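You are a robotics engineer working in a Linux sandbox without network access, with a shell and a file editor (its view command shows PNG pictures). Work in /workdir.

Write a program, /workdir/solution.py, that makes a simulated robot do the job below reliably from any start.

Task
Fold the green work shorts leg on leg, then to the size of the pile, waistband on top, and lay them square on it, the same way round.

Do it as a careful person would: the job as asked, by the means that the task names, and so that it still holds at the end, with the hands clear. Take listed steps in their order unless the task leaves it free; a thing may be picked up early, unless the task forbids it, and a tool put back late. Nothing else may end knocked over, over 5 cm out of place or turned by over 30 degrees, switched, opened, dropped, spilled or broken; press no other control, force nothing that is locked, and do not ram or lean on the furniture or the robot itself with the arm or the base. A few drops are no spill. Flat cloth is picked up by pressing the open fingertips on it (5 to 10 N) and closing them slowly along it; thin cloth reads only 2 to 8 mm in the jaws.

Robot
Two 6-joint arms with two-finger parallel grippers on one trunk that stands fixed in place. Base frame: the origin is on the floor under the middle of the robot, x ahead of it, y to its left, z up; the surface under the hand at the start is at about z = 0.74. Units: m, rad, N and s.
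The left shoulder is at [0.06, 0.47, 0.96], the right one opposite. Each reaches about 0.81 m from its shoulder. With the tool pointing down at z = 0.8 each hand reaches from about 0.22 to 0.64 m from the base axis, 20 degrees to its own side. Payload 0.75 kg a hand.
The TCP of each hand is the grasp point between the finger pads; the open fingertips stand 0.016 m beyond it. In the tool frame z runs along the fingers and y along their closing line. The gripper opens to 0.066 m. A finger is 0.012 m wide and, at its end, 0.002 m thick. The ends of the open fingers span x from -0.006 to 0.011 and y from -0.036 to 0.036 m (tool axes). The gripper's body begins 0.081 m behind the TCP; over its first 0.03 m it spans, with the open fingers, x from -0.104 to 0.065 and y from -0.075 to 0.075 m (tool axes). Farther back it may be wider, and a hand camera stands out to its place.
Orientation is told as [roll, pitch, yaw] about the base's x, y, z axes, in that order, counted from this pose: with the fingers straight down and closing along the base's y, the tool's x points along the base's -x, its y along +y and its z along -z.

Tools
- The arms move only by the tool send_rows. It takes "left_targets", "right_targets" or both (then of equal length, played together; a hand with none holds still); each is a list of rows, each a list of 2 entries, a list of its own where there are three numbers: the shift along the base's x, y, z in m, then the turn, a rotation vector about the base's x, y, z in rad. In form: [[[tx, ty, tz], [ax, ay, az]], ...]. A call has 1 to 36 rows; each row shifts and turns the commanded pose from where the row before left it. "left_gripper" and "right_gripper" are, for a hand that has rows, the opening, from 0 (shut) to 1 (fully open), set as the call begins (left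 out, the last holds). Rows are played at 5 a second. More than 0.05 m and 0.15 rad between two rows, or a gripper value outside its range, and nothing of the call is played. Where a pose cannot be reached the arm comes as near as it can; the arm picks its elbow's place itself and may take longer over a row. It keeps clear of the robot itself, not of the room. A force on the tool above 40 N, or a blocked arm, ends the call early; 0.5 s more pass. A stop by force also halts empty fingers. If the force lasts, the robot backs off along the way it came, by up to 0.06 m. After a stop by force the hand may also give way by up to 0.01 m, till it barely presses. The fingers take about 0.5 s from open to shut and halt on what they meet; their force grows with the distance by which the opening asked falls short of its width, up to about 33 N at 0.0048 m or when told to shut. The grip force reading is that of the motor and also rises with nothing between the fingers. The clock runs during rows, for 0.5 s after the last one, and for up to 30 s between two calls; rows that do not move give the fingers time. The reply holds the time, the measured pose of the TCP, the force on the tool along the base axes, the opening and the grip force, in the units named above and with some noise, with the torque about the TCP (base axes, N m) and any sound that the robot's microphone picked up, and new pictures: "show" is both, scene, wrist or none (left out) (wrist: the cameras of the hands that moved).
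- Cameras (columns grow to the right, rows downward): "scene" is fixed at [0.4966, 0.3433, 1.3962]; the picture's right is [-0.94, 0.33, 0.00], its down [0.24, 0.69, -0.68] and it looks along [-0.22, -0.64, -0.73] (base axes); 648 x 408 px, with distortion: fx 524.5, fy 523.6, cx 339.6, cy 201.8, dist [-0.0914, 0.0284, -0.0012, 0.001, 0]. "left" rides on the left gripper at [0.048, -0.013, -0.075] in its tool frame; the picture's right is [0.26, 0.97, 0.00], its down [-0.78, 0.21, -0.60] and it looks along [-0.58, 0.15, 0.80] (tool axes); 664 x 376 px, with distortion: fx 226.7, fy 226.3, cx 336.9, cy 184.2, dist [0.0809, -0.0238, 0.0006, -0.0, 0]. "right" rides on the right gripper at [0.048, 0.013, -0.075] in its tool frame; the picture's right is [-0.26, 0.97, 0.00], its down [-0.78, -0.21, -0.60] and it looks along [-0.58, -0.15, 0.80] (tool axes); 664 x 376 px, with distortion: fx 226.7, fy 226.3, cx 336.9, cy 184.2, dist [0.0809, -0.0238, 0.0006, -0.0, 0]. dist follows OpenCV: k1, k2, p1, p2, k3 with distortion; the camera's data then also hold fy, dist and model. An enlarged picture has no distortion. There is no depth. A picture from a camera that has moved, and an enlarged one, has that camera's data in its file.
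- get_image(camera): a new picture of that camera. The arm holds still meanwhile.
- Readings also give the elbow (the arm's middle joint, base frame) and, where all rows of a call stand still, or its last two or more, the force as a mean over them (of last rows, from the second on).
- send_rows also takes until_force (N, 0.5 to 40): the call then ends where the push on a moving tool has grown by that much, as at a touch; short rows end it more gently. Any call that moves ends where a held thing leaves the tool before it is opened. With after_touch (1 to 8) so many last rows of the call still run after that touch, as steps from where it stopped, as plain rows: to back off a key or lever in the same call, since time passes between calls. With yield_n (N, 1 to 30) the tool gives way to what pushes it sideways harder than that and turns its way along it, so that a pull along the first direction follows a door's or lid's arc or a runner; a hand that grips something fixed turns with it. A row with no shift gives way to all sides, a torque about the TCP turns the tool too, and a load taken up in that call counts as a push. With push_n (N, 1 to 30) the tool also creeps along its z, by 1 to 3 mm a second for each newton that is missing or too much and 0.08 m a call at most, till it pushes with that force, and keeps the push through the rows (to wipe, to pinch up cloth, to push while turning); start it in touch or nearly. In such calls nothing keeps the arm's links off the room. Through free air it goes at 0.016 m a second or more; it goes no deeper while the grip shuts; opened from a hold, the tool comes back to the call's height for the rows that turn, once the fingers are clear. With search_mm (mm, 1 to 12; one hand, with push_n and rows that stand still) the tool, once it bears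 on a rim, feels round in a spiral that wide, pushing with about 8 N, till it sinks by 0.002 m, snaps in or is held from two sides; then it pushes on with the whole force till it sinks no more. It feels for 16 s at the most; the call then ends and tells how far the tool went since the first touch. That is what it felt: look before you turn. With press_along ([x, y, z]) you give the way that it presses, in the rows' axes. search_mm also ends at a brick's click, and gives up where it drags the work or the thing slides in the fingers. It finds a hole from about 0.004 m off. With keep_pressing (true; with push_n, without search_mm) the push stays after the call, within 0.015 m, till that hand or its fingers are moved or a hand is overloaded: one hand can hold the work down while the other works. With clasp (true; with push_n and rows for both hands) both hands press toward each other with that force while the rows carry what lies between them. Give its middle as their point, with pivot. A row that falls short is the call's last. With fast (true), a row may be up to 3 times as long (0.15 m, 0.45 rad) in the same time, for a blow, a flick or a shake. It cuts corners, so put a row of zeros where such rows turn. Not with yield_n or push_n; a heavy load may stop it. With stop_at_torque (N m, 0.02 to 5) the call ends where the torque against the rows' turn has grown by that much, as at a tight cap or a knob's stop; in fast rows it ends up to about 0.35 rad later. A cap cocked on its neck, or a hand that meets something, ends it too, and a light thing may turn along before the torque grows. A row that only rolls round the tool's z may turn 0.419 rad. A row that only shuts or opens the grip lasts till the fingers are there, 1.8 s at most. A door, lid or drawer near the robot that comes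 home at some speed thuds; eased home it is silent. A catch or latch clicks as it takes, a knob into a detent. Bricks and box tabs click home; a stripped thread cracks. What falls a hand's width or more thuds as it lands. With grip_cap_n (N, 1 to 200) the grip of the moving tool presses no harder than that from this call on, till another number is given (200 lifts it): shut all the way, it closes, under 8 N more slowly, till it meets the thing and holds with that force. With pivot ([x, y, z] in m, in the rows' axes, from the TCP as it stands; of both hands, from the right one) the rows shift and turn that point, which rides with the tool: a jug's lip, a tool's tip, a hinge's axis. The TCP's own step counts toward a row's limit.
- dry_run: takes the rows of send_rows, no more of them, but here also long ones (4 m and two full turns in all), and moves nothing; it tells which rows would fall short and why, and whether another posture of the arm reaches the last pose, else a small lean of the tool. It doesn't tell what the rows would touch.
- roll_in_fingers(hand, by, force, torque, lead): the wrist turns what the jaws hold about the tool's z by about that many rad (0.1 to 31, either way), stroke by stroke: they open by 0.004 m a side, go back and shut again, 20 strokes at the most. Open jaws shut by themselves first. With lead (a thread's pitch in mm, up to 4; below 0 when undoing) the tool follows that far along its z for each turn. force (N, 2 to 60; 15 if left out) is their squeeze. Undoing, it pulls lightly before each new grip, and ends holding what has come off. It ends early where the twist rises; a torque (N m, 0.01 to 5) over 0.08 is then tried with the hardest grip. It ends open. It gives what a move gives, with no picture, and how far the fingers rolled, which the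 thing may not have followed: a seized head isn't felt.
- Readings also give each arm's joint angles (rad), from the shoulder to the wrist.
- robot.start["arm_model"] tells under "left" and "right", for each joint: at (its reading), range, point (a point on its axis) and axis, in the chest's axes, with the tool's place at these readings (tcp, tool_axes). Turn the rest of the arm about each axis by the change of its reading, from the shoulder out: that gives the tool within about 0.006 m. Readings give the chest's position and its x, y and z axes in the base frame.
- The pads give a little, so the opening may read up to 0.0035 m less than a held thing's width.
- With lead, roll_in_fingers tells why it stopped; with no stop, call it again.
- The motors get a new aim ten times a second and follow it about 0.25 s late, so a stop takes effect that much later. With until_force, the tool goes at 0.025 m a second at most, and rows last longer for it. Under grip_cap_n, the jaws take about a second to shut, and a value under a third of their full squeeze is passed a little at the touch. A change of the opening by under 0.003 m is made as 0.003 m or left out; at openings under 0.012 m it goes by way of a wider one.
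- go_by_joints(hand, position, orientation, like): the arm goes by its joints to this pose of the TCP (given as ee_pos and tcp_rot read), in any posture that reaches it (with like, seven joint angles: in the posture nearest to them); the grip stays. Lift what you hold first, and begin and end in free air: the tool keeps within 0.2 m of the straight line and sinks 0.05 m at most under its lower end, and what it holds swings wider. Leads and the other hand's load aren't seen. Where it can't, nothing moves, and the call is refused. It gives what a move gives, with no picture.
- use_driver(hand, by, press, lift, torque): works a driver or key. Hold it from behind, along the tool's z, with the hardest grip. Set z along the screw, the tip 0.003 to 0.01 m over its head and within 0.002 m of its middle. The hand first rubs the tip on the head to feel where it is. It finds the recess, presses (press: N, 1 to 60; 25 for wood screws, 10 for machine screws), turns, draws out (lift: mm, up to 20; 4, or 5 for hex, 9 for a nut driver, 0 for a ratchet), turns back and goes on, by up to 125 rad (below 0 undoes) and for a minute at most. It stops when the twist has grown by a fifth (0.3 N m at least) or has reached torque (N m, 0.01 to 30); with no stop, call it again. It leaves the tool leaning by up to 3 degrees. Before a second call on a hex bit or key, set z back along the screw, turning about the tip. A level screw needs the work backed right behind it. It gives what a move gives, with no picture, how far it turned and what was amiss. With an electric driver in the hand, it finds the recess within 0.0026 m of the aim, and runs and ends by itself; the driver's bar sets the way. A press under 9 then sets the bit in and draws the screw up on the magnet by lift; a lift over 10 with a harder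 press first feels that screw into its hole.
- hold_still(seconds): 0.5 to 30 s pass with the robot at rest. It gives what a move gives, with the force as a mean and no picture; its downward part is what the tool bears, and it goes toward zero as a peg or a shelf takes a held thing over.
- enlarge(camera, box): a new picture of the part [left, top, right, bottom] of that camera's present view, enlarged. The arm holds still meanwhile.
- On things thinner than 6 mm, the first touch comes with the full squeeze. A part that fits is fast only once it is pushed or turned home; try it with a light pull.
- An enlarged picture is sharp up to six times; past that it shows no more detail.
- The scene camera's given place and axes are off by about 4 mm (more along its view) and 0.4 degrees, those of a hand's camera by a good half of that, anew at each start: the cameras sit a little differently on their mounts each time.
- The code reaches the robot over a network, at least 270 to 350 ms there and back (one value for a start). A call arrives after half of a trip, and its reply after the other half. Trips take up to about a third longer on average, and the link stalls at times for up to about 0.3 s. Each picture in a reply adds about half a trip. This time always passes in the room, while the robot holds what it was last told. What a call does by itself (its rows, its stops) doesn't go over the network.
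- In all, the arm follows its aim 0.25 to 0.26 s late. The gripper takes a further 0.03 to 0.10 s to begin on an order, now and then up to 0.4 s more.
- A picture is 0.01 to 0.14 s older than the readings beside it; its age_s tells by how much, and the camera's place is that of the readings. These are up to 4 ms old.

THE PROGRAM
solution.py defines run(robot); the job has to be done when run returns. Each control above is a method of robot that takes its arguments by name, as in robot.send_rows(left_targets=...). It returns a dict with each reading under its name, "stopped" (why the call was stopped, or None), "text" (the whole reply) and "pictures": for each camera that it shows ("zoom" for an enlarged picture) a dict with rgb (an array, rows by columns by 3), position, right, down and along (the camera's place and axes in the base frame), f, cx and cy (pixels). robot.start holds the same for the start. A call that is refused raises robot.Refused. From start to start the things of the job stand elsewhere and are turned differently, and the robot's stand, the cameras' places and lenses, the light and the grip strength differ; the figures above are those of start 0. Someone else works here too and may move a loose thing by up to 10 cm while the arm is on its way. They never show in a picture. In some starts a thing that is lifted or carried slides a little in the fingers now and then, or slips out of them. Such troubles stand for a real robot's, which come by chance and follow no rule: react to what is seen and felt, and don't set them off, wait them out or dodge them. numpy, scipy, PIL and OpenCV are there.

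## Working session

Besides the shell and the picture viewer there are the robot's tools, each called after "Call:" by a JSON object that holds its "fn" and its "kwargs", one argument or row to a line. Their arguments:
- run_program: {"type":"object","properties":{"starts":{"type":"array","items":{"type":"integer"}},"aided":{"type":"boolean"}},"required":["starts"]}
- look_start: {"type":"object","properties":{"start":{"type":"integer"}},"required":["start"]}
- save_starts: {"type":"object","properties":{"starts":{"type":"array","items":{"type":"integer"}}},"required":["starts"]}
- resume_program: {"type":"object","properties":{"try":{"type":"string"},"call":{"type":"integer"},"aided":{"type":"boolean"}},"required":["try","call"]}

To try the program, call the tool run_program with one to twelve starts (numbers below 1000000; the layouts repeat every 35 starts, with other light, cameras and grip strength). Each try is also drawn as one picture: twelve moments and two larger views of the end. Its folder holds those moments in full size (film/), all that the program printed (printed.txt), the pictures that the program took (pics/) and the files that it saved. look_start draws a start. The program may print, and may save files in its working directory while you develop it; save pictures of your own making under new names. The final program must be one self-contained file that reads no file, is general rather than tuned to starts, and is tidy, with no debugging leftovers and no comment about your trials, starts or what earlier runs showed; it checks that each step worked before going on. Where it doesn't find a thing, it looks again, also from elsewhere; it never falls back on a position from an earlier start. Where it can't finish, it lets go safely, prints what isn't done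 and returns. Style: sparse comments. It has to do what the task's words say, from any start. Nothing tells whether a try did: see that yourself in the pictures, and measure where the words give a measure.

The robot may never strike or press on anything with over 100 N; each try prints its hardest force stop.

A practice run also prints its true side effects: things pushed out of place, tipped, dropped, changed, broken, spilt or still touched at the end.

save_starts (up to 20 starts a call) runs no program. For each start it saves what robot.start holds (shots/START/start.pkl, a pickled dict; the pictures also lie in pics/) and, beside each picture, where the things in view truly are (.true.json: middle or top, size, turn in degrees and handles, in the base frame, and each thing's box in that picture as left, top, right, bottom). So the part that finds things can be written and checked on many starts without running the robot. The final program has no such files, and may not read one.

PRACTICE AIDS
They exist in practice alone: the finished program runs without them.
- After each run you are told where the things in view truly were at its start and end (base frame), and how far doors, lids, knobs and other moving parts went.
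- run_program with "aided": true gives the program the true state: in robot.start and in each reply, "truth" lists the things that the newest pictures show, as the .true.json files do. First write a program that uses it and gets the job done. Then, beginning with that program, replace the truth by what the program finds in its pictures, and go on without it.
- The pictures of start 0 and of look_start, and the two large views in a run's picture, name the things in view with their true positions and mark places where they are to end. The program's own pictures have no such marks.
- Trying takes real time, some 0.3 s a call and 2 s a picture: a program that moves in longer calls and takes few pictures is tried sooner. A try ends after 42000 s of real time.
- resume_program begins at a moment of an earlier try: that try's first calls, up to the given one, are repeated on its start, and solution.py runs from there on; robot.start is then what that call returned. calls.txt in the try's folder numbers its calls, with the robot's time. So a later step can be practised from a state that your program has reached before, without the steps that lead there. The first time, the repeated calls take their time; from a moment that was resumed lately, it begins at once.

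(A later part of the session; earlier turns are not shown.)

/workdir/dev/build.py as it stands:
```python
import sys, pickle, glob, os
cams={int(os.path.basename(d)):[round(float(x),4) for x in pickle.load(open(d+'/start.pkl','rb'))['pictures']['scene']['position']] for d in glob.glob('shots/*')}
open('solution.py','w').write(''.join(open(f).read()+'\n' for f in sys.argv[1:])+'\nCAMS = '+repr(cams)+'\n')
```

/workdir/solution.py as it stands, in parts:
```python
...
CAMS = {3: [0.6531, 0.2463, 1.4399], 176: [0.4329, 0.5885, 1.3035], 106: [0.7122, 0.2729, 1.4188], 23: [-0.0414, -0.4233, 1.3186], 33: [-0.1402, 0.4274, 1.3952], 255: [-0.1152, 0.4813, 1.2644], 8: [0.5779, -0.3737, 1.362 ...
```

View /workdir/runs/007_start1/film.png

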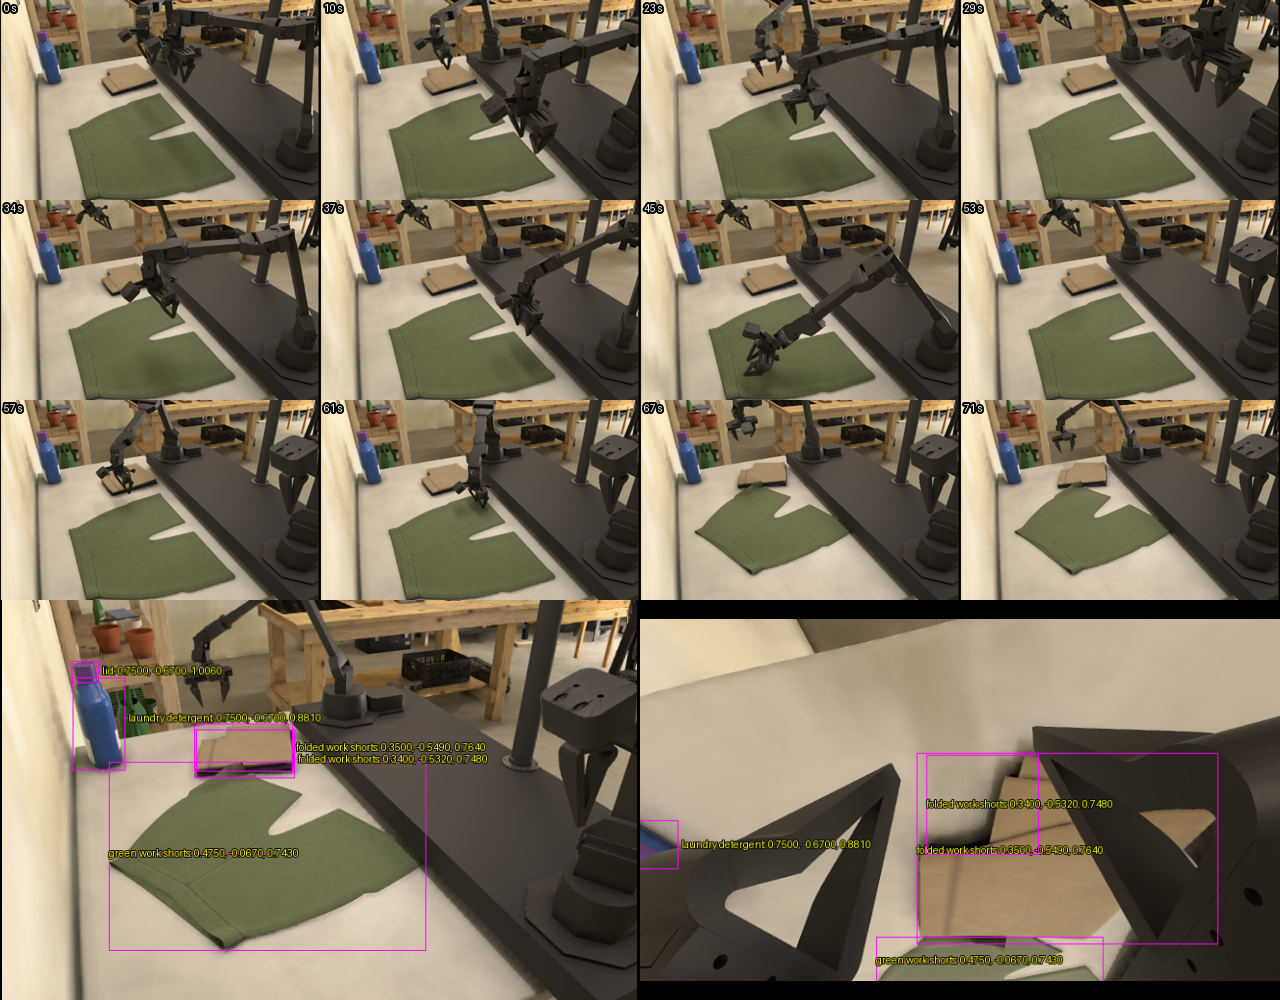

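```bash
cd /workdir; cat > dev/lib1.py <<'E'
import time, pickle
import numpy as np, cv2
from scipy.spatial.transform import Rotation as Rot
from scipy.optimize import least_squares

R0 = np.diag([-1.0, 1.0, -1.0])
SH = {'left': np.array([0.06, 0.47, 0.96]), 'right': np.array([0.06, -0.47, 0.96])}
TIP = np.array([0.0025, 0, 0.016])
ZT = 0.742
D = np.radians
L1, L2, L3, OFF = 0.3059, 0.300, 0.1997, 0.1974
HULL = np.array([[x, y, z] for x, y, z in [(0.065, 0.035, -0.081), (0.035, 0.075, -0.081), (-0.035, 0.075, -0.081), (-0.104, 0.03, -0.081), (0.02, 0.055, -0.04), (0.04, 0.05, -0.15)] for y in (y, -y)])
np.set_printoptions(precision=4, suppress=True, linewidth=200)

def rpy(v):
    return Rot.from_euler('xyz', v).as_matrix() @ R0

def ori(yaw=0.0, pitch=0.0, roll=0.0):
    return Rot.from_euler('ZXY', [yaw, roll, -pitch]).as_matrix() @ R0

def u(a):
    return np.array([np.cos(a), np.sin(a)])

def at(xy, z):
    return np.array([xy[0], xy[1], z])

def ik(h, tip, R):
    w = tip - R @ TIP - L3 * R[:, 2] - SH[h]
    az = np.arctan2(w[1], w[0]); r = np.hypot(w[0], w[1]); d = np.hypot(r, w[2])
    al = np.arctan2(r, w[2]) - np.arccos(min(1.0, (L1**2 + d*d - L2**2) / (2*L1*d)))
    be = np.arctan2(r - L1*np.sin(al), w[2] - L1*np.cos(al))
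    if be < -1: be += 2*np.pi
    ca, sa, cb, sb = np.cos(az), np.sin(az), np.cos(be), np.sin(be)
    B = np.array([[sb*ca, sb*sa, cb], [-sa, ca, 0], [cb*ca, cb*sa, -sb]]) @ R
    q5 = np.arctan2(B[1, 2], B[2, 2]); q6 = np.arccos(np.clip(B[0, 2], -1, 1))
    ax = B[1] * np.cos(q5) - B[2] * np.sin(q5)
    return d, al - OFF, q5, q6, np.arctan2(-ax[0], ax[1])

def strain(h, tip, R, sink=0.0, floor=ZT):
    d, q2, q5, q6, q7 = ik(h, tip - [0, 0, sink], R)
    pts = tip + (HULL - TIP) @ R.T
    plate = np.minimum(0.183 - pts[:, 0], 0.848 - pts[:, 2] + sink).max()
    v = np.array([d - 0.588, 0.1 * (q2 - 1.17), 0.1 * (abs(q5) - 1.3), 0.1 * (0.45 - q6), 0.1 * (q6 - 2.1), 0.1 * (abs(q7) - 2.8),
                  floor + 0.015 - pts[:, 2].min(), plate])
    return np.maximum(v, 0)

def fit(h, tip, R, sink=0.0, w=(1, 1, 1), floor=ZT):
    if not strain(h, tip, R, sink, floor).any():
        return R
    f = lambda v: np.r_[np.multiply(v, w), 400 * strain(h, tip, R @ Rot.from_rotvec(v).as_matrix(), sink, floor)]
    v = least_squares(f, np.zeros(3), max_nfev=25, xtol=1e-3, ftol=1e-3, diff_step=1e-4).x
    return R @ Rot.from_rotvec(v).as_matrix()

def PF(h, xy, z, R, **k):
    t = at(xy, z)
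    return t, fit(h, t, R, **k)

def angs(R):
    a = np.degrees(Rot.from_matrix(R @ R0).as_euler('ZXY'))
    return np.array([a[0], -a[2], a[1]]).round(0)

class Bot:
    def __init__(s, robot):
        s.r = robot; s.last = robot.start; s.log = []
        s.cmd = {h: s.pose(h) for h in SH}
        s.t0 = time.time()
    def pose(s, h):
        R = rpy(s.last[h + '_tcp_rot'])
        return np.array(s.last[h + '_ee_pos']) + R @ TIP, R
    def tip(s, h):
        return s.pose(h)[0]
    def rep(s, tag, hs=('left', 'right')):
        L = s.last
        print(f"[{len(s.log)} {tag}] t={L['t']} wall={time.time()-s.t0:.0f} {L['stopped'] or ''}")
        for h in hs:
            p, R = s.pose(h)
            print('   ', h, p, angs(R), 'err', (1000*(p - s.cmd[h][0])).round(1), 'F', L[h + '_ft_force'], 'w', L[h + '_width'], L[h + '_grasp_force'])
        extra = [l for l in L['text'].split('\n') if not l.startswith(('left_', 'right_', 't:', 'chest', 'left joints allow', 'right joints allow', 'pictures'))]
        if extra: print('    ', extra)
    def truth(s, show=True):
        for t in s.last.get('truth') or []:
            if 'own_corners' in t:
                if show: print('    T', t['centre'], t['own_corners'], 'neck', t['neck'], 'top', t['top_z'], 'open', t['lies_open'], {k: v for k, v in t.items() if k not in ('name','centre','own_corners','neck','top_z','lies_open','box','corners')} or '')
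                return t
    def rows(s, paths, step, turn):
        n = max(len(p) for p in paths.values())
        out = {h: [] for h in paths}
        cur = {h: s.cmd[h] for h in paths}
        for i in range(n):
            seg = {h: (cur[h], p[min(i, len(p) - 1)]) for h, p in paths.items()}
            rv = {h: Rot.from_matrix(b[1] @ a[1].T).as_rotvec() for h, (a, b) in seg.items()}
            k = max(1, *[int(np.ceil(max(np.linalg.norm(b[0] - a[0]) / step + 0.02 * np.linalg.norm(rv[h]) / step, np.linalg.norm(rv[h]) / turn))) for h, (a, b) in seg.items()])
            for h, (a, b) in seg.items():
                tcp = [a[0] + (b[0] - a[0]) * j / k - Rot.from_rotvec(rv[h] * j / k).as_matrix() @ a[1] @ TIP for j in range(k + 1)]
                out[h] += [[d.tolist(), (rv[h] / k).tolist()] for d in np.diff(tcp, axis=0)]
                cur[h] = b
        return out, cur
    def go(s, paths, step=0.048, turn=0.145, grip=None, show='none', tag='go', hold=0, **kw):
        paths = {h: (p if isinstance(p, list) else [p]) for h, p in paths.items()}
        rows, cur = s.rows(paths, step, turn)
        rows = {h: r + [[[0, 0, 0], [0, 0, 0]]] * hold for h, r in rows.items()}
        n = len(next(iter(rows.values())))
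        for i in range(0, n, 36):
            a = {h + '_targets': r[i:i + 36] for h, r in rows.items()}
            if grip is not None and i == 0:
                a.update({h + '_gripper': (grip[h] if isinstance(grip, dict) else grip) for h in rows})
            s.last = s.r.send_rows(show=show if i + 36 >= n else 'none', **a, **kw)
            s.log.append((tag, s.last))
            bad = s.last['stopped'] or 'out of reach' in s.last['text']
            if bad: break
        s.cmd.update(cur)
        s.rep(tag, list(paths))
        if bad or 'push_n' in kw:
            for h in paths: s.cmd[h] = (s.tip(h) - [0, 0, 0.01 * ('push_n' in kw)], s.pose(h)[1] if bad else cur[h][1])
        if show in ('both', 'scene'): s.truth()
        return not bad
    def still(s, hs, n=1, **kw):
        return s.go({h: s.cmd[h] for h in hs}, hold=n - 1, **kw)
    def by(s, d, **kw):
        return s.go({h: [(s.cmd[h][0] + x, s.cmd[h][1]) for x in np.atleast_2d(v)] for h, v in d.items()}, **kw)
    def pic(s, cam):
        r = s.r.get_image(camera=cam)
        s.log.append(('pic', r))
        return r['pictures'][cam]
    def save(s):
        pickle.dump(s.log, open('log.pkl', 'wb'))
    def press(s, T, z=ZT, opening=1.0, force=7, show='none'):
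        s.go({h: [(at(xy, z + 0.07), R), (at(xy, z + 0.025), R)] for h, (xy, R) in T.items()}, grip=opening, tag='above', show='wrist' if show != 'none' else 'none')
        s.go({h: (s.cmd[h][0] + at(xy, z + 0.004) - s.tip(h), R) for h, (xy, R) in T.items()}, hold=3, step=0.015, push_n=force, press_along=[0, 0, -1], tag='press', show=show)
    def shut(s, hs, steps=(0,), show='none'):
        for g in steps:
            s.still(hs, 1, grip=g, tag='shut', show=show if g == 0 else 'none')

def variant(robot, table):
    p = robot.start['pictures']['scene']['position']
    return min(table, key=lambda k: np.linalg.norm(np.array(CAMS[k]) - p))

def frame(t):
    N = np.array(t['neck'][:2]); c = np.array(t['own_corners'])[:, :2]
    Q = (c[0] + c[1]) / 2
    w = (c[3] - c[2]); ang = np.arctan2(w[1], w[0]) - np.pi / 2
    return N - 0.48 * u(ang), ang
E
cat > dev/e4.py <<'E'
def loc(Q, ang, s, l):
    return Q + s * u(ang) + l * u(ang + np.pi / 2)

def lay1_path(W0, H0, RW, RH):
    L = np.linalg.norm(W0 - H0) - 0.003
    g0 = np.arctan2(*(W0 - H0)[::-1])
    He, ge = np.array([0.28, -0.08]), D(67)
    We = He + L * u(ge); n = u(ge + np.pi / 2)
    dw, dh = RW @ ori(g0).T, RH @ ori(g0).T
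    def pair(W, H, zw, zh, keep, roll):
        W, H = at(W, zw), at(H, zh)
        M, d = (W + H) / 2, (W - H) / np.linalg.norm(W - H)
        g = np.arctan2(d[1], d[0]); Rg = ori(g, np.arcsin(d[2]), roll)
        out = []
        for h, p, R in (('left', M + d * L / 2, RW), ('right', M - d * L / 2, RH)):
            rel = Rot.from_matrix(ori(g0).T @ R).as_rotvec() * keep
            out.append((p, fit(h, p, Rg @ Rot.from_rotvec(rel).as_matrix())))
        return out
    Ws, Hs = We - 0.23 * n, He - 0.32 * n
    up = [pair(W0 + (Ws - W0) * k**1.5, H0 + (Hs - H0) * k**1.5, ZT + 0.225 * min(1, 1.15 * k), ZT + 0.305 * min(1, 1.15 * k), 1 - k, 0) for k in np.linspace(0, 1, 14)[1:]]
    dn = [pair(Ws + (We - Ws) * k, Hs + (He - Hs) * k, ZT + 0.012 + 0.213 * (1 - k**1.15), ZT + 0.012 + 0.293 * (1 - k**1.15), 0, -D(20) * k) for k in np.linspace(0, 1, 14)[1:]]
    return up, dn

def run(robot):
    b = Bot(robot)
    v = variant(robot, [1, 316])
    try:
        Q, ang = frame(b.truth())
        Q1, a1 = np.array([0.225, 0.045]), D(22)
        pts = {'left': (0.24, 0.13), 'right': (0.2, -0.13)}
        T = {h: (loc(Q, ang, *p), fit(h, at(loc(Q, ang, *p), ZT), ori(ang), 0.02)) for h, p in pts.items()}
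        b.press(T, force=3)
        off = {h: b.cmd[h][0] - at(T[h][0], 0) for h in T}
        b.go({h: [(at(loc(Q + (Q1 - Q) * k, ang + (a1 - ang) * k, *p), b.cmd[h][0][2]), Rot.from_euler('z', (a1 - ang) * k).as_matrix() @ T[h][1]) for k in np.linspace(0, 1, 6)[1:]] for h, p in pts.items()}, push_n=3, press_along=[0, 0, -1], tag='slide', step=0.03)
        b.by({h: [0, 0, 0.1] for h in T}, tag='up', show='both')
        Q, ang = frame(b.truth(False)); print('frame', Q, np.degrees(ang))
        c = np.array(b.truth(False)['own_corners'])[:, :2]
        A = loc(Q, ang, 0.045, -0.075); R = ori(ang)
        b.press({'right': (A, R)}, opening=0.3, force=3)
        b.by({'right': at(0.055 * u(ang + np.pi / 2), 0)}, push_n=3, press_along=[0, 0, -1], tag='slit', step=0.02)
        b.by({'right': [0, 0, 0.06]}, tag='up', show='both', grip=0.3)
        t = b.truth(False)
        Q2, ang2 = frame(t)
        c2 = np.array(t['own_corners'])[:, :2]
        W = loc(Q2, ang2, 0.44, 0); H = (c2[0] + c2[1]) / 2 + 0.04 * u(ang2)
        g0 = np.arctan2(*(W - H)[::-1])
        RW = fit('left', at(W, ZT), ori(ang2), 0.025, w=(6, 1, 1.5)); RH = fit('right', at(H, ZT), ori(g0), 0.025, w=(6, 1, 1.5))
        print('W', W, angs(RW), strain('left', at(W, ZT), RW, 0.025), 'H', H, angs(RH), strain('right', at(H, ZT), RH, 0.025))
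        up, dn = lay1_path(W, H, RW, RH)
        b.press({'left': (W, RW), 'right': (H, RH)}, show='both')
        b.shut(SH, (0,) if v == 1 else (0.6, 0.25, 0), show='both')
        off = {'left': b.tip('left') - at(W, ZT), 'right': b.tip('right') - at(H, ZT)}
        print('off', off)
        P = lambda seq: {'left': [p[0] for p in seq], 'right': [p[1] for p in seq]}
        b.go(P(up[:3]), show='both', tag='lift')
        if min(b.last[h + '_width'] for h in SH) < 0.001: return
        b.go(P(up[3:]), show='both', tag='lift', step=0.06 - 0.012)
        b.go(P(dn[:6]), show='both', tag='lay')
        b.go(P(dn[6:]), show='both', tag='lay')
        b.still(SH, 1, grip=0.35, tag='open')
        b.go({h: [(b.cmd[h][0] - 0.03 * b.cmd[h][1][:, 2], b.cmd[h][1]), (b.cmd[h][0] + [0, 0, 0.1], b.cmd[h][1])] for h in SH}, tag='off')
        b.go({'left': PF('left', (0.42, 0.25), 1.0, ori(0, -0.5)), 'right': PF('right', (0.42, -0.15), 1.0, ori(0, -0.5))}, grip=1, show='both', tag='away')
    finally:
        b.save()
E
python3 dev/build.py dev/lib1.py dev/e4.py; python3 - <<'E'
exec(open('/workdir/solution.py').read())
Q1, a1 = np.array([0.225, 0.045]), D(22)
W = loc(Q1, a1, 0.44, 0); H = loc(Q1,a1,0.04,0.03)
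RW = fit('left', at(W, ZT), ori(a1), 0.025, w=(6, 1, 1.5)); RH = fit('right', at(H, ZT), ori(a1), 0.025, w=(6, 1, 1.5))
print('W', W, angs(RW), strain('left', at(W, ZT), RW, 0.025), 'H', H, angs(RH), strain('right', at(H, ZT), RH, 0.025))
t=time.time(); up,dn=lay1_path(W,H,RW,RH); print(time.time()-t)
for l,r in up+dn: print(l[0],angs(l[1]),strain('left',*l).max().round(4),r[0],angs(r[1]),strain('right',*r).max().round(4))
print(ik('left',np.array([0.6564, 0.0883, 0.7969]),rpy([-0.005, -0.73, -0.238])))
E
```

```text
W [0.633  0.2098] [20. 19. -0.] [0. 0. 0. 0. 0. 0. 0. 0.] H [0.2508 0.0878] [18. -1.  2.] [0.     0.0001 0.     0.     0.     0.     0.     0.0001]
0.09869670867919922
[0.6339 0.2098 0.7619] [21. 17. -1.] 0.0 [0.2571 0.0813 0.769 ] [19. -2.  2.] 0.0
[0.6379 0.2106 0.7816] [22. 16. -3.] 0.0 [0.2663 0.0686 0.7961] [21. -3.  2.] 0.0
[0.6426 0.2119 0.8012] [24. 15. -6.] 0.0 [0.2787 0.0518 0.8234] [24. -4.  2.] 0.0
[0.6472 0.2136 0.8206] [27. 15. -8.] 0.0 [0.2943 0.0318 0.8509] [27. -5.  2.] 0.0
[0.6512 0.2157 0.8398] [ 32.  13. -12.] 0.0 [0.3132 0.0089 0.8786] [31. -6.  1.] 0.0
[0.6541 0.2179 0.8589] [ 36.  12. -15.] 0.0 [ 0.3357 -0.0163  0.9064] [36. -7.  1.] 0.0
[0.6556 0.2198 0.8781] [ 42.   9. -17.] 0.0 [ 0.3618 -0.0431  0.9341] [42. -8.  1.] 0.0
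[0.6554 0.2206 0.8975] [ 49.   5. -20.] 0.0 [ 0.3916 -0.0707  0.9616] [48. -7.  1.] 0.0
[0.6537 0.2196 0.9172] [ 56.   0. -22.] 0.0 [ 0.4248 -0.0982  0.9887] [54. -3. -1.] 0.0
[0.6511 0.2161 0.9376] [ 64.  -5. -23.] 0.0 [ 0.4608 -0.1249  1.0153] [86. -4. -8.] 0.0
[0.6483 0.2095 0.9587] [ 72. -11. -24.] 0.0 [ 0.4987 -0.1501  1.0411] [101.  -8. -14.] 0.0
[0.6463 0.2002 0.9665] [ 79. -15. -23.] 0.0 [ 0.5373 -0.174   1.0475] [109. -11. -18.] 0.0
[0.6457 0.188  0.9687] [ 86. -19. -22.] 0.0 [ 0.5761 -0.1964  1.0453] [ 83.  -0. -24.] 0.0
[0.6295 0.196  0.9573] [ 83. -15. -18.] 0.0 [ 0.5534 -0.1879  1.0302] [105. -10. -17.] 0.0001
[0.6133 0.204  0.9434] [ 80. -12. -13.] 0.0 [ 0.5306 -0.1794  1.0118] [ 79.  -1. -12.] 0.0
[0.5972 0.212  0.9284] [ 77. -10.  -8.] 0.0 [ 0.5078 -0.1708  0.9918] [77. -5. -8.] 0.0
[0.581  0.2198 0.9128] [76. -8. -6.] 0.0 [ 0.485  -0.1621  0.9708] [76. -8. -6.] 0.0
[0.5649 0.2276 0.8965] [75. -8. -8.] 0.0 [ 0.4622 -0.1534  0.9489] [75. -8. -8.] 0.0
[0.5488 0.2354 0.8798] [74. -7. -9.] 0.0 [ 0.4394 -0.1446  0.9262] [74. -7. -9.] 0.0
[0.5327 0.243  0.8627] [ 73.  -6. -11.] 0.0 [ 0.4166 -0.1357  0.903 ] [ 73.  -6. -11.] 0.0
[0.5165 0.2505 0.8453] [ 72.  -5. -12.] 0.0 [ 0.3938 -0.1267  0.8792] [ 72.  -5. -12.] 0.0
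[0.5004 0.2579 0.8275] [ 71.  -4. -14.] 0.0 [ 0.3709 -0.1176  0.855 ] [ 71.  -4. -14.] 0.0
[0.4842 0.2652 0.8095] [ 70.  -3. -15.] 0.0 [ 0.3482 -0.1083  0.8303] [ 70.  -3. -15.] 0.0
[0.468  0.2724 0.7912] [ 69.  -2. -17.] 0.0 [ 0.3254 -0.099   0.8052] [ 69.  -2. -17.] 0.0
[0.4518 0.2795 0.7727] [ 68.  -1. -15.] 0.0 [ 0.3027 -0.0896  0.7798] [ 68.  -1. -18.] 0.0
[0.4356 0.2865 0.754 ] [ 67.   1. -12.] 0.0 [ 0.28  -0.08   0.754] [ 67.  -3. -12.] 0.0
(np.float64(0.5752553438442356), np.float64(1.0584159694661242), np.float64(0.47236777200841046), np.float64(0.6114069951190619), np.float64(0.7089779006269721))
```

```bash
cd /workdir && ls -la . dev runs | head -100 && cat dev/lib1.py
```

```text
.:
total 44
drwxr-xr-x  7 agent agent  4096 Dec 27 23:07 .
drwxr-xr-x 22 root  root   4096 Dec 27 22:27 ..
drwxr-xr-x  2 agent agent  4096 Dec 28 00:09 dev
drwxr-xr-x  2 agent agent  4096 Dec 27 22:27 pics
drwxr-xr-x 11 agent agent  4096 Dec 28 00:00 runs
drwxr-xr-x 60 agent agent  4096 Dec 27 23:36 shots
-rw-r--r--  1 agent agent 12805 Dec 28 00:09 solution.py
drwxr-xr-x  3 agent agent  4096 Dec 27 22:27 start0

dev:
total 15968
drwxr-xr-x 2 agent agent    4096 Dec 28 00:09 .
drwxr-xr-x 7 agent agent    4096 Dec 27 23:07 ..
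-rw-r--r-- 1 agent agent     302 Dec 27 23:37 build.py
-rw-r--r-- 1 agent agent    1400 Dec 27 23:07 e1.py
-rw-r--r-- 1 agent agent    2362 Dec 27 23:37 e2.py
-rw-r--r-- 1 agent agent    2480 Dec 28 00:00 e3.py
-rw-r--r-- 1 agent agent    3880 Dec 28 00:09 e4.py
-rw-r--r-- 1 agent agent    1232 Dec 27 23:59 ik.py
-rw-r--r-- 1 agent agent    5348 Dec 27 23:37 lib0.py
-rw-r--r-- 1 agent agent    7164 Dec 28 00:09 lib1.py
-rw-r--r-- 1 agent agent     438 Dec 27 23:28 mont.py
-rw-r--r-- 1 agent agent 2618913 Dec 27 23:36 o.png
-rw-r--r-- 1 agent agent 1095935 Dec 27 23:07 o2.png
-rw-r--r-- 1 agent agent     988 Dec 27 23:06 sheet.py
-rw-r--r-- 1 agent agent 4372382 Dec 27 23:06 sheet0.png
-rw-r--r-- 1 agent agent 4062057 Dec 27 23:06 sheet1.png
-rw-r--r-- 1 agent agent 4123191 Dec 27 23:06 sheet2.png
-rw-r--r-- 1 agent agent     420 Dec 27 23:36 sheet2.py
-rw-r--r-- 1 agent agent     779 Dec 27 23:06 tr.py
-rw-r--r-- 1 agent agent    1242 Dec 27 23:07 z.py

runs:
total 44
drwxr-xr-x 11 agent agent 4096 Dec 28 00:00 .
drwxr-xr-x  7 agent agent 4096 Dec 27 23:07 ..
drwxr-xr-x  3 agent agent 4096 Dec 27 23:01 002_start1
drwxr-xr-x  4 agent agent 4096 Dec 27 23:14 004_start1
drwxr-xr-x  4 agent agent 4096 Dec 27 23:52 006_start1
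drwxr-xr-x  4 agent agent 4096 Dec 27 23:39 006_start246
drwxr-xr-x  4 agent agent 4096 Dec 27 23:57 006_start316
drwxr-xr-x  4 agent agent 4096 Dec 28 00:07 007_start1
drwxr-xr-x  4 agent agent 4096 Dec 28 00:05 007_start106
drwxr-xr-x  4 agent agent 4096 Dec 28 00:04 007_start211
drwxr-xr-x  4 agent agent 4096 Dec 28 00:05 007_start316
import time, pickle
import numpy as np, cv2
from scipy.spatial.transform import Rotation as Rot
from scipy.optimize import least_squares

R0 = np.diag([-1.0, 1.0, -1.0])
SH = {'left': np.array([0.06, 0.47, 0.96]), 'right': np.array([0.06, -0.47, 0.96])}
TIP = np.array([0.0025, 0, 0.016])
ZT = 0.742
D = np.radians
L1, L2, L3, OFF = 0.3059, 0.300, 0.1997, 0.1974
HULL = np.array([[x, y, z] for x, y, z in [(0.065, 0.035, -0.081), (0.035, 0.075, -0.081), (-0.035, 0.075, -0.081), (-0.104, 0.03, -0.081), (0.02, 0.055, -0.04), (0.04, 0.05, -0.15)] for y in (y, -y)])
np.set_printoptions(precision=4, suppress=True, linewidth=200)

def rpy(v):
    return Rot.from_euler('xyz', v).as_matrix() @ R0

def ori(yaw=0.0, pitch=0.0, roll=0.0):
    return Rot.from_euler('ZXY', [yaw, roll, -pitch]).as_matrix() @ R0

def u(a):
    return np.array([np.cos(a), np.sin(a)])

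def at(xy, z):
    return np.array([xy[0], xy[1], z])

def ik(h, tip, R):
    w = tip - R @ TIP - L3 * R[:, 2] - SH[h]
    az = np.arctan2(w[1], w[0]); r = np.hypot(w[0], w[1]); d = np.hypot(r, w[2])
    al = np.arctan2(r, w[2]) - np.arccos(min(1.0, (L1**2 + d*d - L2**2) / (2*L1*d)))
    be = np.arctan2(r - L1*np.sin(al), w[2] - L1*np.cos(al))
    if be < -1: be += 2*np.pi
    ca, sa, cb, sb = np.cos(az), np.sin(az), np.cos(be), np.sin(be)
    B = np.array([[sb*ca, sb*sa, cb], [-sa, ca, 0], [cb*ca, cb*sa, -sb]]) @ R
    q5 = np.arctan2(B[1, 2], B[2, 2]); q6 = np.arccos(np.clip(B[0, 2], -1, 1))
    ax = B[1] * np.cos(q5) - B[2] * np.sin(q5)
    return d, al - OFF, q5, q6, np.arctan2(-ax[0], ax[1])

def strain(h, tip, R, sink=0.0, floor=ZT):
    d, q2, q5, q6, q7 = ik(h, tip - [0, 0, sink], R)
    pts = tip + (HULL - TIP) @ R.T
    plate = np.minimum(0.183 - pts[:, 0], 0.848 - pts[:, 2] + sink).max()
    v = np.array([d - 0.588, 0.1 * (q2 - 1.17), 0.1 * (abs(q5) - 1.3), 0.1 * (0.45 - q6), 0.1 * (q6 - 2.1), 0.1 * (abs(q7) - 2.8),
                  floor + 0.015 - pts[:, 2].min(), plate])
    return np.maximum(v, 0)

def fit(h, tip, R, sink=0.0, w=(1, 1, 1), floor=ZT):
    if not strain(h, tip, R, sink, floor).any():
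        return R
    f = lambda v: np.r_[np.multiply(v, w), 400 * strain(h, tip, R @ Rot.from_rotvec(v).as_matrix(), sink, floor)]
    v = least_squares(f, np.zeros(3), max_nfev=25, xtol=1e-3, ftol=1e-3, diff_step=1e-4).x
    return R @ Rot.from_rotvec(v).as_matrix()

def PF(h, xy, z, R, **k):
    t = at(xy, z)
    return t, fit(h, t, R, **k)

def angs(R):
    a = np.degrees(Rot.from_matrix(R @ R0).as_euler('ZXY'))
    return np.array([a[0], -a[2], a[1]]).round(0)

class Bot:
    def __init__(s, robot):
        s.r = robot; s.last = robot.start; s.log = []
        s.cmd = {h: s.pose(h) for h in SH}
        s.t0 = time.time()
    def pose(s, h):
        R = rpy(s.last[h + '_tcp_rot'])
        return np.array(s.last[h + '_ee_pos']) + R @ TIP, R
    def tip(s, h):
        return s.pose(h)[0]
    def rep(s, tag, hs=('left', 'right')):
        L = s.last
        print(f"[{len(s.log)} {tag}] t={L['t']} wall={time.time()-s.t0:.0f} {L['stopped'] or ''}")
        for h in hs:
            p, R = s.pose(h)
            print('   ', h, p, angs(R), 'err', (1000*(p - s.cmd[h][0])).round(1), 'F', L[h + '_ft_force'], 'w', L[h + '_width'], L[h + '_grasp_force'])
        extra = [l for l in L['text'].split('\n') if not l.startswith(('left_', 'right_', 't:', 'chest', 'left joints allow', 'right joints allow', 'pictures'))]
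        if extra: print('    ', extra)
    def truth(s, show=True):
        for t in s.last.get('truth') or []:
            if 'own_corners' in t:
                if show: print('    T', t['centre'], t['own_corners'], 'neck', t['neck'], 'top', t['top_z'], 'open', t['lies_open'], {k: v for k, v in t.items() if k not in ('name','centre','own_corners','neck','top_z','lies_open','box','corners')} or '')
                return t
    def rows(s, paths, step, turn):
        n = max(len(p) for p in paths.values())
        out = {h: [] for h in paths}
        cur = {h: s.cmd[h] for h in paths}
        for i in range(n):
            seg = {h: (cur[h], p[min(i, len(p) - 1)]) for h, p in paths.items()}
            rv = {h: Rot.from_matrix(b[1] @ a[1].T).as_rotvec() for h, (a, b) in seg.items()}
            k = max(1, *[int(np.ceil(max(np.linalg.norm(b[0] - a[0]) / step + 0.02 * np.linalg.norm(rv[h]) / step, np.linalg.norm(rv[h]) / turn))) for h, (a, b) in seg.items()])
            for h, (a, b) in seg.items():
                tcp = [a[0] + (b[0] - a[0]) * j / k - Rot.from_rotvec(rv[h] * j / k).as_matrix() @ a[1] @ TIP for j in range(k + 1)]
                out[h] += [[d.tolist(), (rv[h] / k).tolist()] for d in np.diff(tcp, axis=0)]
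                cur[h] = b
        return out, cur
    def go(s, paths, step=0.048, turn=0.145, grip=None, show='none', tag='go', hold=0, **kw):
        paths = {h: (p if isinstance(p, list) else [p]) for h, p in paths.items()}
        rows, cur = s.rows(paths, step, turn)
        rows = {h: r + [[[0, 0, 0], [0, 0, 0]]] * hold for h, r in rows.items()}
        n = len(next(iter(rows.values())))
        for i in range(0, n, 36):
            a = {h + '_targets': r[i:i + 36] for h, r in rows.items()}
            if grip is not None and i == 0:
                a.update({h + '_gripper': (grip[h] if isinstance(grip, dict) else grip) for h in rows})
            s.last = s.r.send_rows(show=show if i + 36 >= n else 'none', **a, **kw)
            s.log.append((tag, s.last))
            bad = s.last['stopped'] or 'out of reach' in s.last['text']
            if bad: break
        s.cmd.update(cur)
        s.rep(tag, list(paths))
        if bad or 'push_n' in kw:
            for h in paths: s.cmd[h] = (s.tip(h) - [0, 0, 0.01 * ('push_n' in kw)], s.pose(h)[1] if bad else cur[h][1])
        if show in ('both', 'scene'): s.truth()
        return not bad
    def still(s, hs, n=1, **kw):
        return s.go({h: s.cmd[h] for h in hs}, hold=n - 1, **kw)
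    def by(s, d, **kw):
        return s.go({h: [(s.cmd[h][0] + x, s.cmd[h][1]) for x in np.atleast_2d(v)] for h, v in d.items()}, **kw)
    def pic(s, cam):
        r = s.r.get_image(camera=cam)
        s.log.append(('pic', r))
        return r['pictures'][cam]
    def save(s):
        pickle.dump(s.log, open('log.pkl', 'wb'))
    def press(s, T, z=ZT, opening=1.0, force=7, show='none'):
        s.go({h: [(at(xy, z + 0.07), R), (at(xy, z + 0.025), R)] for h, (xy, R) in T.items()}, grip=opening, tag='above', show='wrist' if show != 'none' else 'none')
        s.go({h: (s.cmd[h][0] + at(xy, z + 0.004) - s.tip(h), R) for h, (xy, R) in T.items()}, hold=3, step=0.015, push_n=force, press_along=[0, 0, -1], tag='press', show=show)
    def shut(s, hs, steps=(0,), show='none'):
        for g in steps:
            s.still(hs, 1, grip=g, tag='shut', show=show if g == 0 else 'none')

def variant(robot, table):
    p = robot.start['pictures']['scene']['position']
    return min(table, key=lambda k: np.linalg.norm(np.array(CAMS[k]) - p))

def frame(t):
    N = np.array(t['neck'][:2]); c = np.array(t['own_corners'])[:, :2]
    Q = (c[0] + c[1]) / 2
    w = (c[3] - c[2]); ang = np.arctan2(w[1], w[0]) - np.pi / 2
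    return N - 0.48 * u(ang), ang
```

```bash
cd /workdir && cat dev/e4.py && cat dev/build.py && cat dev/z.py && cat dev/mont.py
```

```text
def loc(Q, ang, s, l):
    return Q + s * u(ang) + l * u(ang + np.pi / 2)

def lay1_path(W0, H0, RW, RH):
    L = np.linalg.norm(W0 - H0) - 0.003
    g0 = np.arctan2(*(W0 - H0)[::-1])
    He, ge = np.array([0.28, -0.08]), D(67)
    We = He + L * u(ge); n = u(ge + np.pi / 2)
    dw, dh = RW @ ori(g0).T, RH @ ori(g0).T
    def pair(W, H, zw, zh, keep, roll):
        W, H = at(W, zw), at(H, zh)
        M, d = (W + H) / 2, (W - H) / np.linalg.norm(W - H)
        g = np.arctan2(d[1], d[0]); Rg = ori(g, np.arcsin(d[2]), roll)
        out = []
        for h, p, R in (('left', M + d * L / 2, RW), ('right', M - d * L / 2, RH)):
            rel = Rot.from_matrix(ori(g0).T @ R).as_rotvec() * keep
            out.append((p, fit(h, p, Rg @ Rot.from_rotvec(rel).as_matrix())))
        return out
    Ws, Hs = We - 0.23 * n, He - 0.32 * n
    up = [pair(W0 + (Ws - W0) * k**1.5, H0 + (Hs - H0) * k**1.5, ZT + 0.225 * min(1, 1.15 * k), ZT + 0.305 * min(1, 1.15 * k), 1 - k, 0) for k in np.linspace(0, 1, 14)[1:]]
    dn = [pair(Ws + (We - Ws) * k, Hs + (He - Hs) * k, ZT + 0.012 + 0.213 * (1 - k**1.15), ZT + 0.012 + 0.293 * (1 - k**1.15), 0, -D(20) * k) for k in np.linspace(0, 1, 14)[1:]]
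    return up, dn

def run(robot):
    b = Bot(robot)
    v = variant(robot, [1, 316])
    try:
        Q, ang = frame(b.truth())
        Q1, a1 = np.array([0.225, 0.045]), D(22)
        pts = {'left': (0.24, 0.13), 'right': (0.2, -0.13)}
        T = {h: (loc(Q, ang, *p), fit(h, at(loc(Q, ang, *p), ZT), ori(ang), 0.02)) for h, p in pts.items()}
        b.press(T, force=3)
        off = {h: b.cmd[h][0] - at(T[h][0], 0) for h in T}
        b.go({h: [(at(loc(Q + (Q1 - Q) * k, ang + (a1 - ang) * k, *p), b.cmd[h][0][2]), Rot.from_euler('z', (a1 - ang) * k).as_matrix() @ T[h][1]) for k in np.linspace(0, 1, 6)[1:]] for h, p in pts.items()}, push_n=3, press_along=[0, 0, -1], tag='slide', step=0.03)
        b.by({h: [0, 0, 0.1] for h in T}, tag='up', show='both')
        Q, ang = frame(b.truth(False)); print('frame', Q, np.degrees(ang))
        c = np.array(b.truth(False)['own_corners'])[:, :2]
        A = loc(Q, ang, 0.045, -0.075); R = ori(ang)
        b.press({'right': (A, R)}, opening=0.3, force=3)
        b.by({'right': at(0.055 * u(ang + np.pi / 2), 0)}, push_n=3, press_along=[0, 0, -1], tag='slit', step=0.02)
        b.by({'right': [0, 0, 0.06]}, tag='up', show='both', grip=0.3)
        t = b.truth(False)
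        Q2, ang2 = frame(t)
        c2 = np.array(t['own_corners'])[:, :2]
        W = loc(Q2, ang2, 0.44, 0); H = (c2[0] + c2[1]) / 2 + 0.04 * u(ang2)
        g0 = np.arctan2(*(W - H)[::-1])
        RW = fit('left', at(W, ZT), ori(ang2), 0.025, w=(6, 1, 1.5)); RH = fit('right', at(H, ZT), ori(g0), 0.025, w=(6, 1, 1.5))
        print('W', W, angs(RW), strain('left', at(W, ZT), RW, 0.025), 'H', H, angs(RH), strain('right', at(H, ZT), RH, 0.025))
        up, dn = lay1_path(W, H, RW, RH)
        b.press({'left': (W, RW), 'right': (H, RH)}, show='both')
        b.shut(SH, (0,) if v == 1 else (0.6, 0.25, 0), show='both')
        off = {'left': b.tip('left') - at(W, ZT), 'right': b.tip('right') - at(H, ZT)}
        print('off', off)
        P = lambda seq: {'left': [p[0] for p in seq], 'right': [p[1] for p in seq]}
        b.go(P(up[:3]), show='both', tag='lift')
        if min(b.last[h + '_width'] for h in SH) < 0.001: return
        b.go(P(up[3:]), show='both', tag='lift', step=0.06 - 0.012)
        b.go(P(dn[:6]), show='both', tag='lay')
        b.go(P(dn[6:]), show='both', tag='lay')
        b.still(SH, 1, grip=0.35, tag='open')
        b.go({h: [(b.cmd[h][0] - 0.03 * b.cmd[h][1][:, 2], b.cmd[h][1]), (b.cmd[h][0] + [0, 0, 0.1], b.cmd[h][1])] for h in SH}, tag='off')
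        b.go({'left': PF('left', (0.42, 0.25), 1.0, ori(0, -0.5)), 'right': PF('right', (0.42, -0.15), 1.0, ori(0, -0.5))}, grip=1, show='both', tag='away')
    finally:
        b.save()
import sys, pickle, glob, os
cams={int(os.path.basename(d)):[round(float(x),4) for x in pickle.load(open(d+'/start.pkl','rb'))['pictures']['scene']['position']] for d in glob.glob('shots/*')}
open('solution.py','w').write(''.join(open(f).read()+'\n' for f in sys.argv[1:])+'\nCAMS = '+repr(cams)+'\n')
import pickle, json, numpy as np, cv2, sys
def rect(p,z,x0=0.05,x1=0.95,y0=-0.85,y1=0.65,res=0.002):
    xs=np.arange(x1,x0,-res); ys=np.arange(y1,y0,-res)
    X,Y=np.meshgrid(xs,ys,indexing='ij')
    P=np.stack([X,Y,np.full_like(X,z)],-1)-p['position']
    a=P@p['along']; u=P@p['right']/a; v=P@p['down']/a
    k1,k2,p1,p2,k3=p['dist']; r2=u*u+v*v; s=1+k1*r2+k2*r2*r2
    uu=u*s+2*p1*u*v+p2*(r2+2*u*u); vv=v*s+p1*(r2+2*v*v)+2*p2*u*v
    mx=(uu*p['f']+p['cx']).astype('f4'); my=(vv*p['fy']+p['cy']).astype('f4')
    mx[(a<0.02)|(r2>3.2)]=-10
    return cv2.remap(p['rgb'],mx,my,cv2.INTER_LINEAR)
if __name__=='__main__':
    ims=[]
    for s in [29,1,17,6,28,31]:
        d=pickle.load(open(f'shots/{s}/start.pkl','rb'))
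        ims.append(rect(d['pictures']['scene'],0.743))
    cv2.imwrite('dev/o.png',np.vstack([np.hstack(ims[i:i+2]) for i in (0,2,4)])[...,::-1])
    d=pickle.load(open(f'shots/29/start.pkl','rb'))
    a=cv2.resize(d['pictures']['scene']['rgb'][90:300,0:210],None,fx=4,fy=4,interpolation=cv2.INTER_CUBIC)
    d=pickle.load(open(f'shots/22/start.pkl','rb'))
    b=cv2.resize(d['pictures']['scene']['rgb'][90:300,0:210],None,fx=4,fy=4,interpolation=cv2.INTER_CUBIC)
    cv2.imwrite('dev/o2.png',np.hstack([a,b])[...,::-1])
import sys, cv2, numpy as np
out=sys.argv[1]; cols=int(sys.argv[2]); fs=sys.argv[3:]
ims=[]
for f in fs:
    im=cv2.imread(f); im=cv2.copyMakeBorder(im[:408,:664],0,max(0,408-im.shape[0]),0,max(0,664-im.shape[1]),0)
    cv2.putText(im,'/'.join(f.split('/')[-3::2]),(5,20),0,0.6,(0,255,255),2); ims.append(im)
while len(ims)%cols: ims.append(ims[0]*0)
cv2.imwrite(out,np.vstack([np.hstack(ims[i:i+cols]) for i in range(0,len(ims),cols)]))
```

View /workdir/start0/pics/000_scene.png

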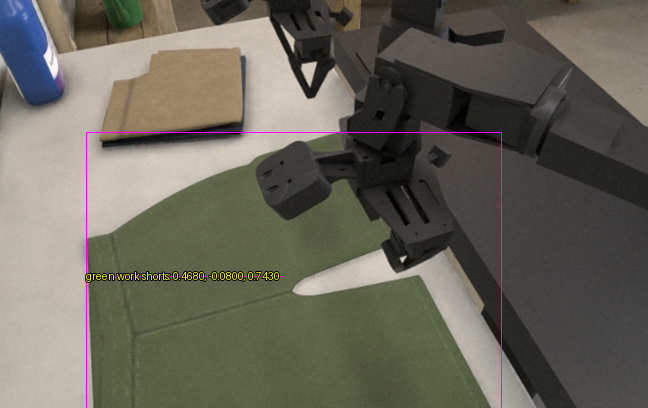

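```bash
cd /workdir && ls runs/007_start1 runs/007_start1/* | head -60; cat shots/1/pics/*scene*.true.json | head -80
```

```text
runs/007_start1/calls.txt
runs/007_start1/film.png
runs/007_start1/log.pkl
runs/007_start1/printed.txt
runs/007_start1/solution.py

runs/007_start1:
calls.txt
film
film.png
log.pkl
pics
printed.txt
solution.py

runs/007_start1/film:
00_0s.png
01_10s.png
02_23s.png
03_29s.png
04_34s.png
05_37s.png
06_45s.png
07_53s.png
08_57s.png
09_61s.png
10_67s.png
11_71s.png

runs/007_start1/pics:
000_left.json
000_left.png
000_right.json
000_right.png
000_scene.json
000_scene.png
050_left.json
050_left.png
050_right.json
050_right.png
050_scene.json
050_scene.png
051_left.json
051_left.png
051_right.json
051_right.png
051_scene.json
051_scene.png
052_left.json
052_left.png
052_scene.json
052_scene.png
053_left.json
053_left.png
053_scene.json
053_scene.png
054_left.json
054_left.png
054_scene.json
054_scene.png
{"time_s": 0.0, "things": [{"name": "green work shorts", "centre": [0.468, 0.079, 0.743], "corners": [[0.238, -0.244, 0.746], [0.714, -0.114, 0.747], [0.704, 0.279, 0.751], [0.223, 0.39, 0.746]], "top_z": 0.759, "own_corners": [[0.223, 0.39, 0.746], [0.238, -0.244, 0.746], [0.714, -0.114, 0.747], [0.704, 0.279, 0.751]], "lies_open": 1.0, "neck": [0.71, 0.085, 0.742], "box": [138, 189, 480, 409]}, {"name": "folded work shorts", "centre": [0.356, -0.491, 0.764], "size": [0.317, 0.278, 0.016], "yaw": -82.0, "tilt": 0, "foot_top_z": [0.756, 0.772], "box": [203, 128, 318, 191]}]}
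```

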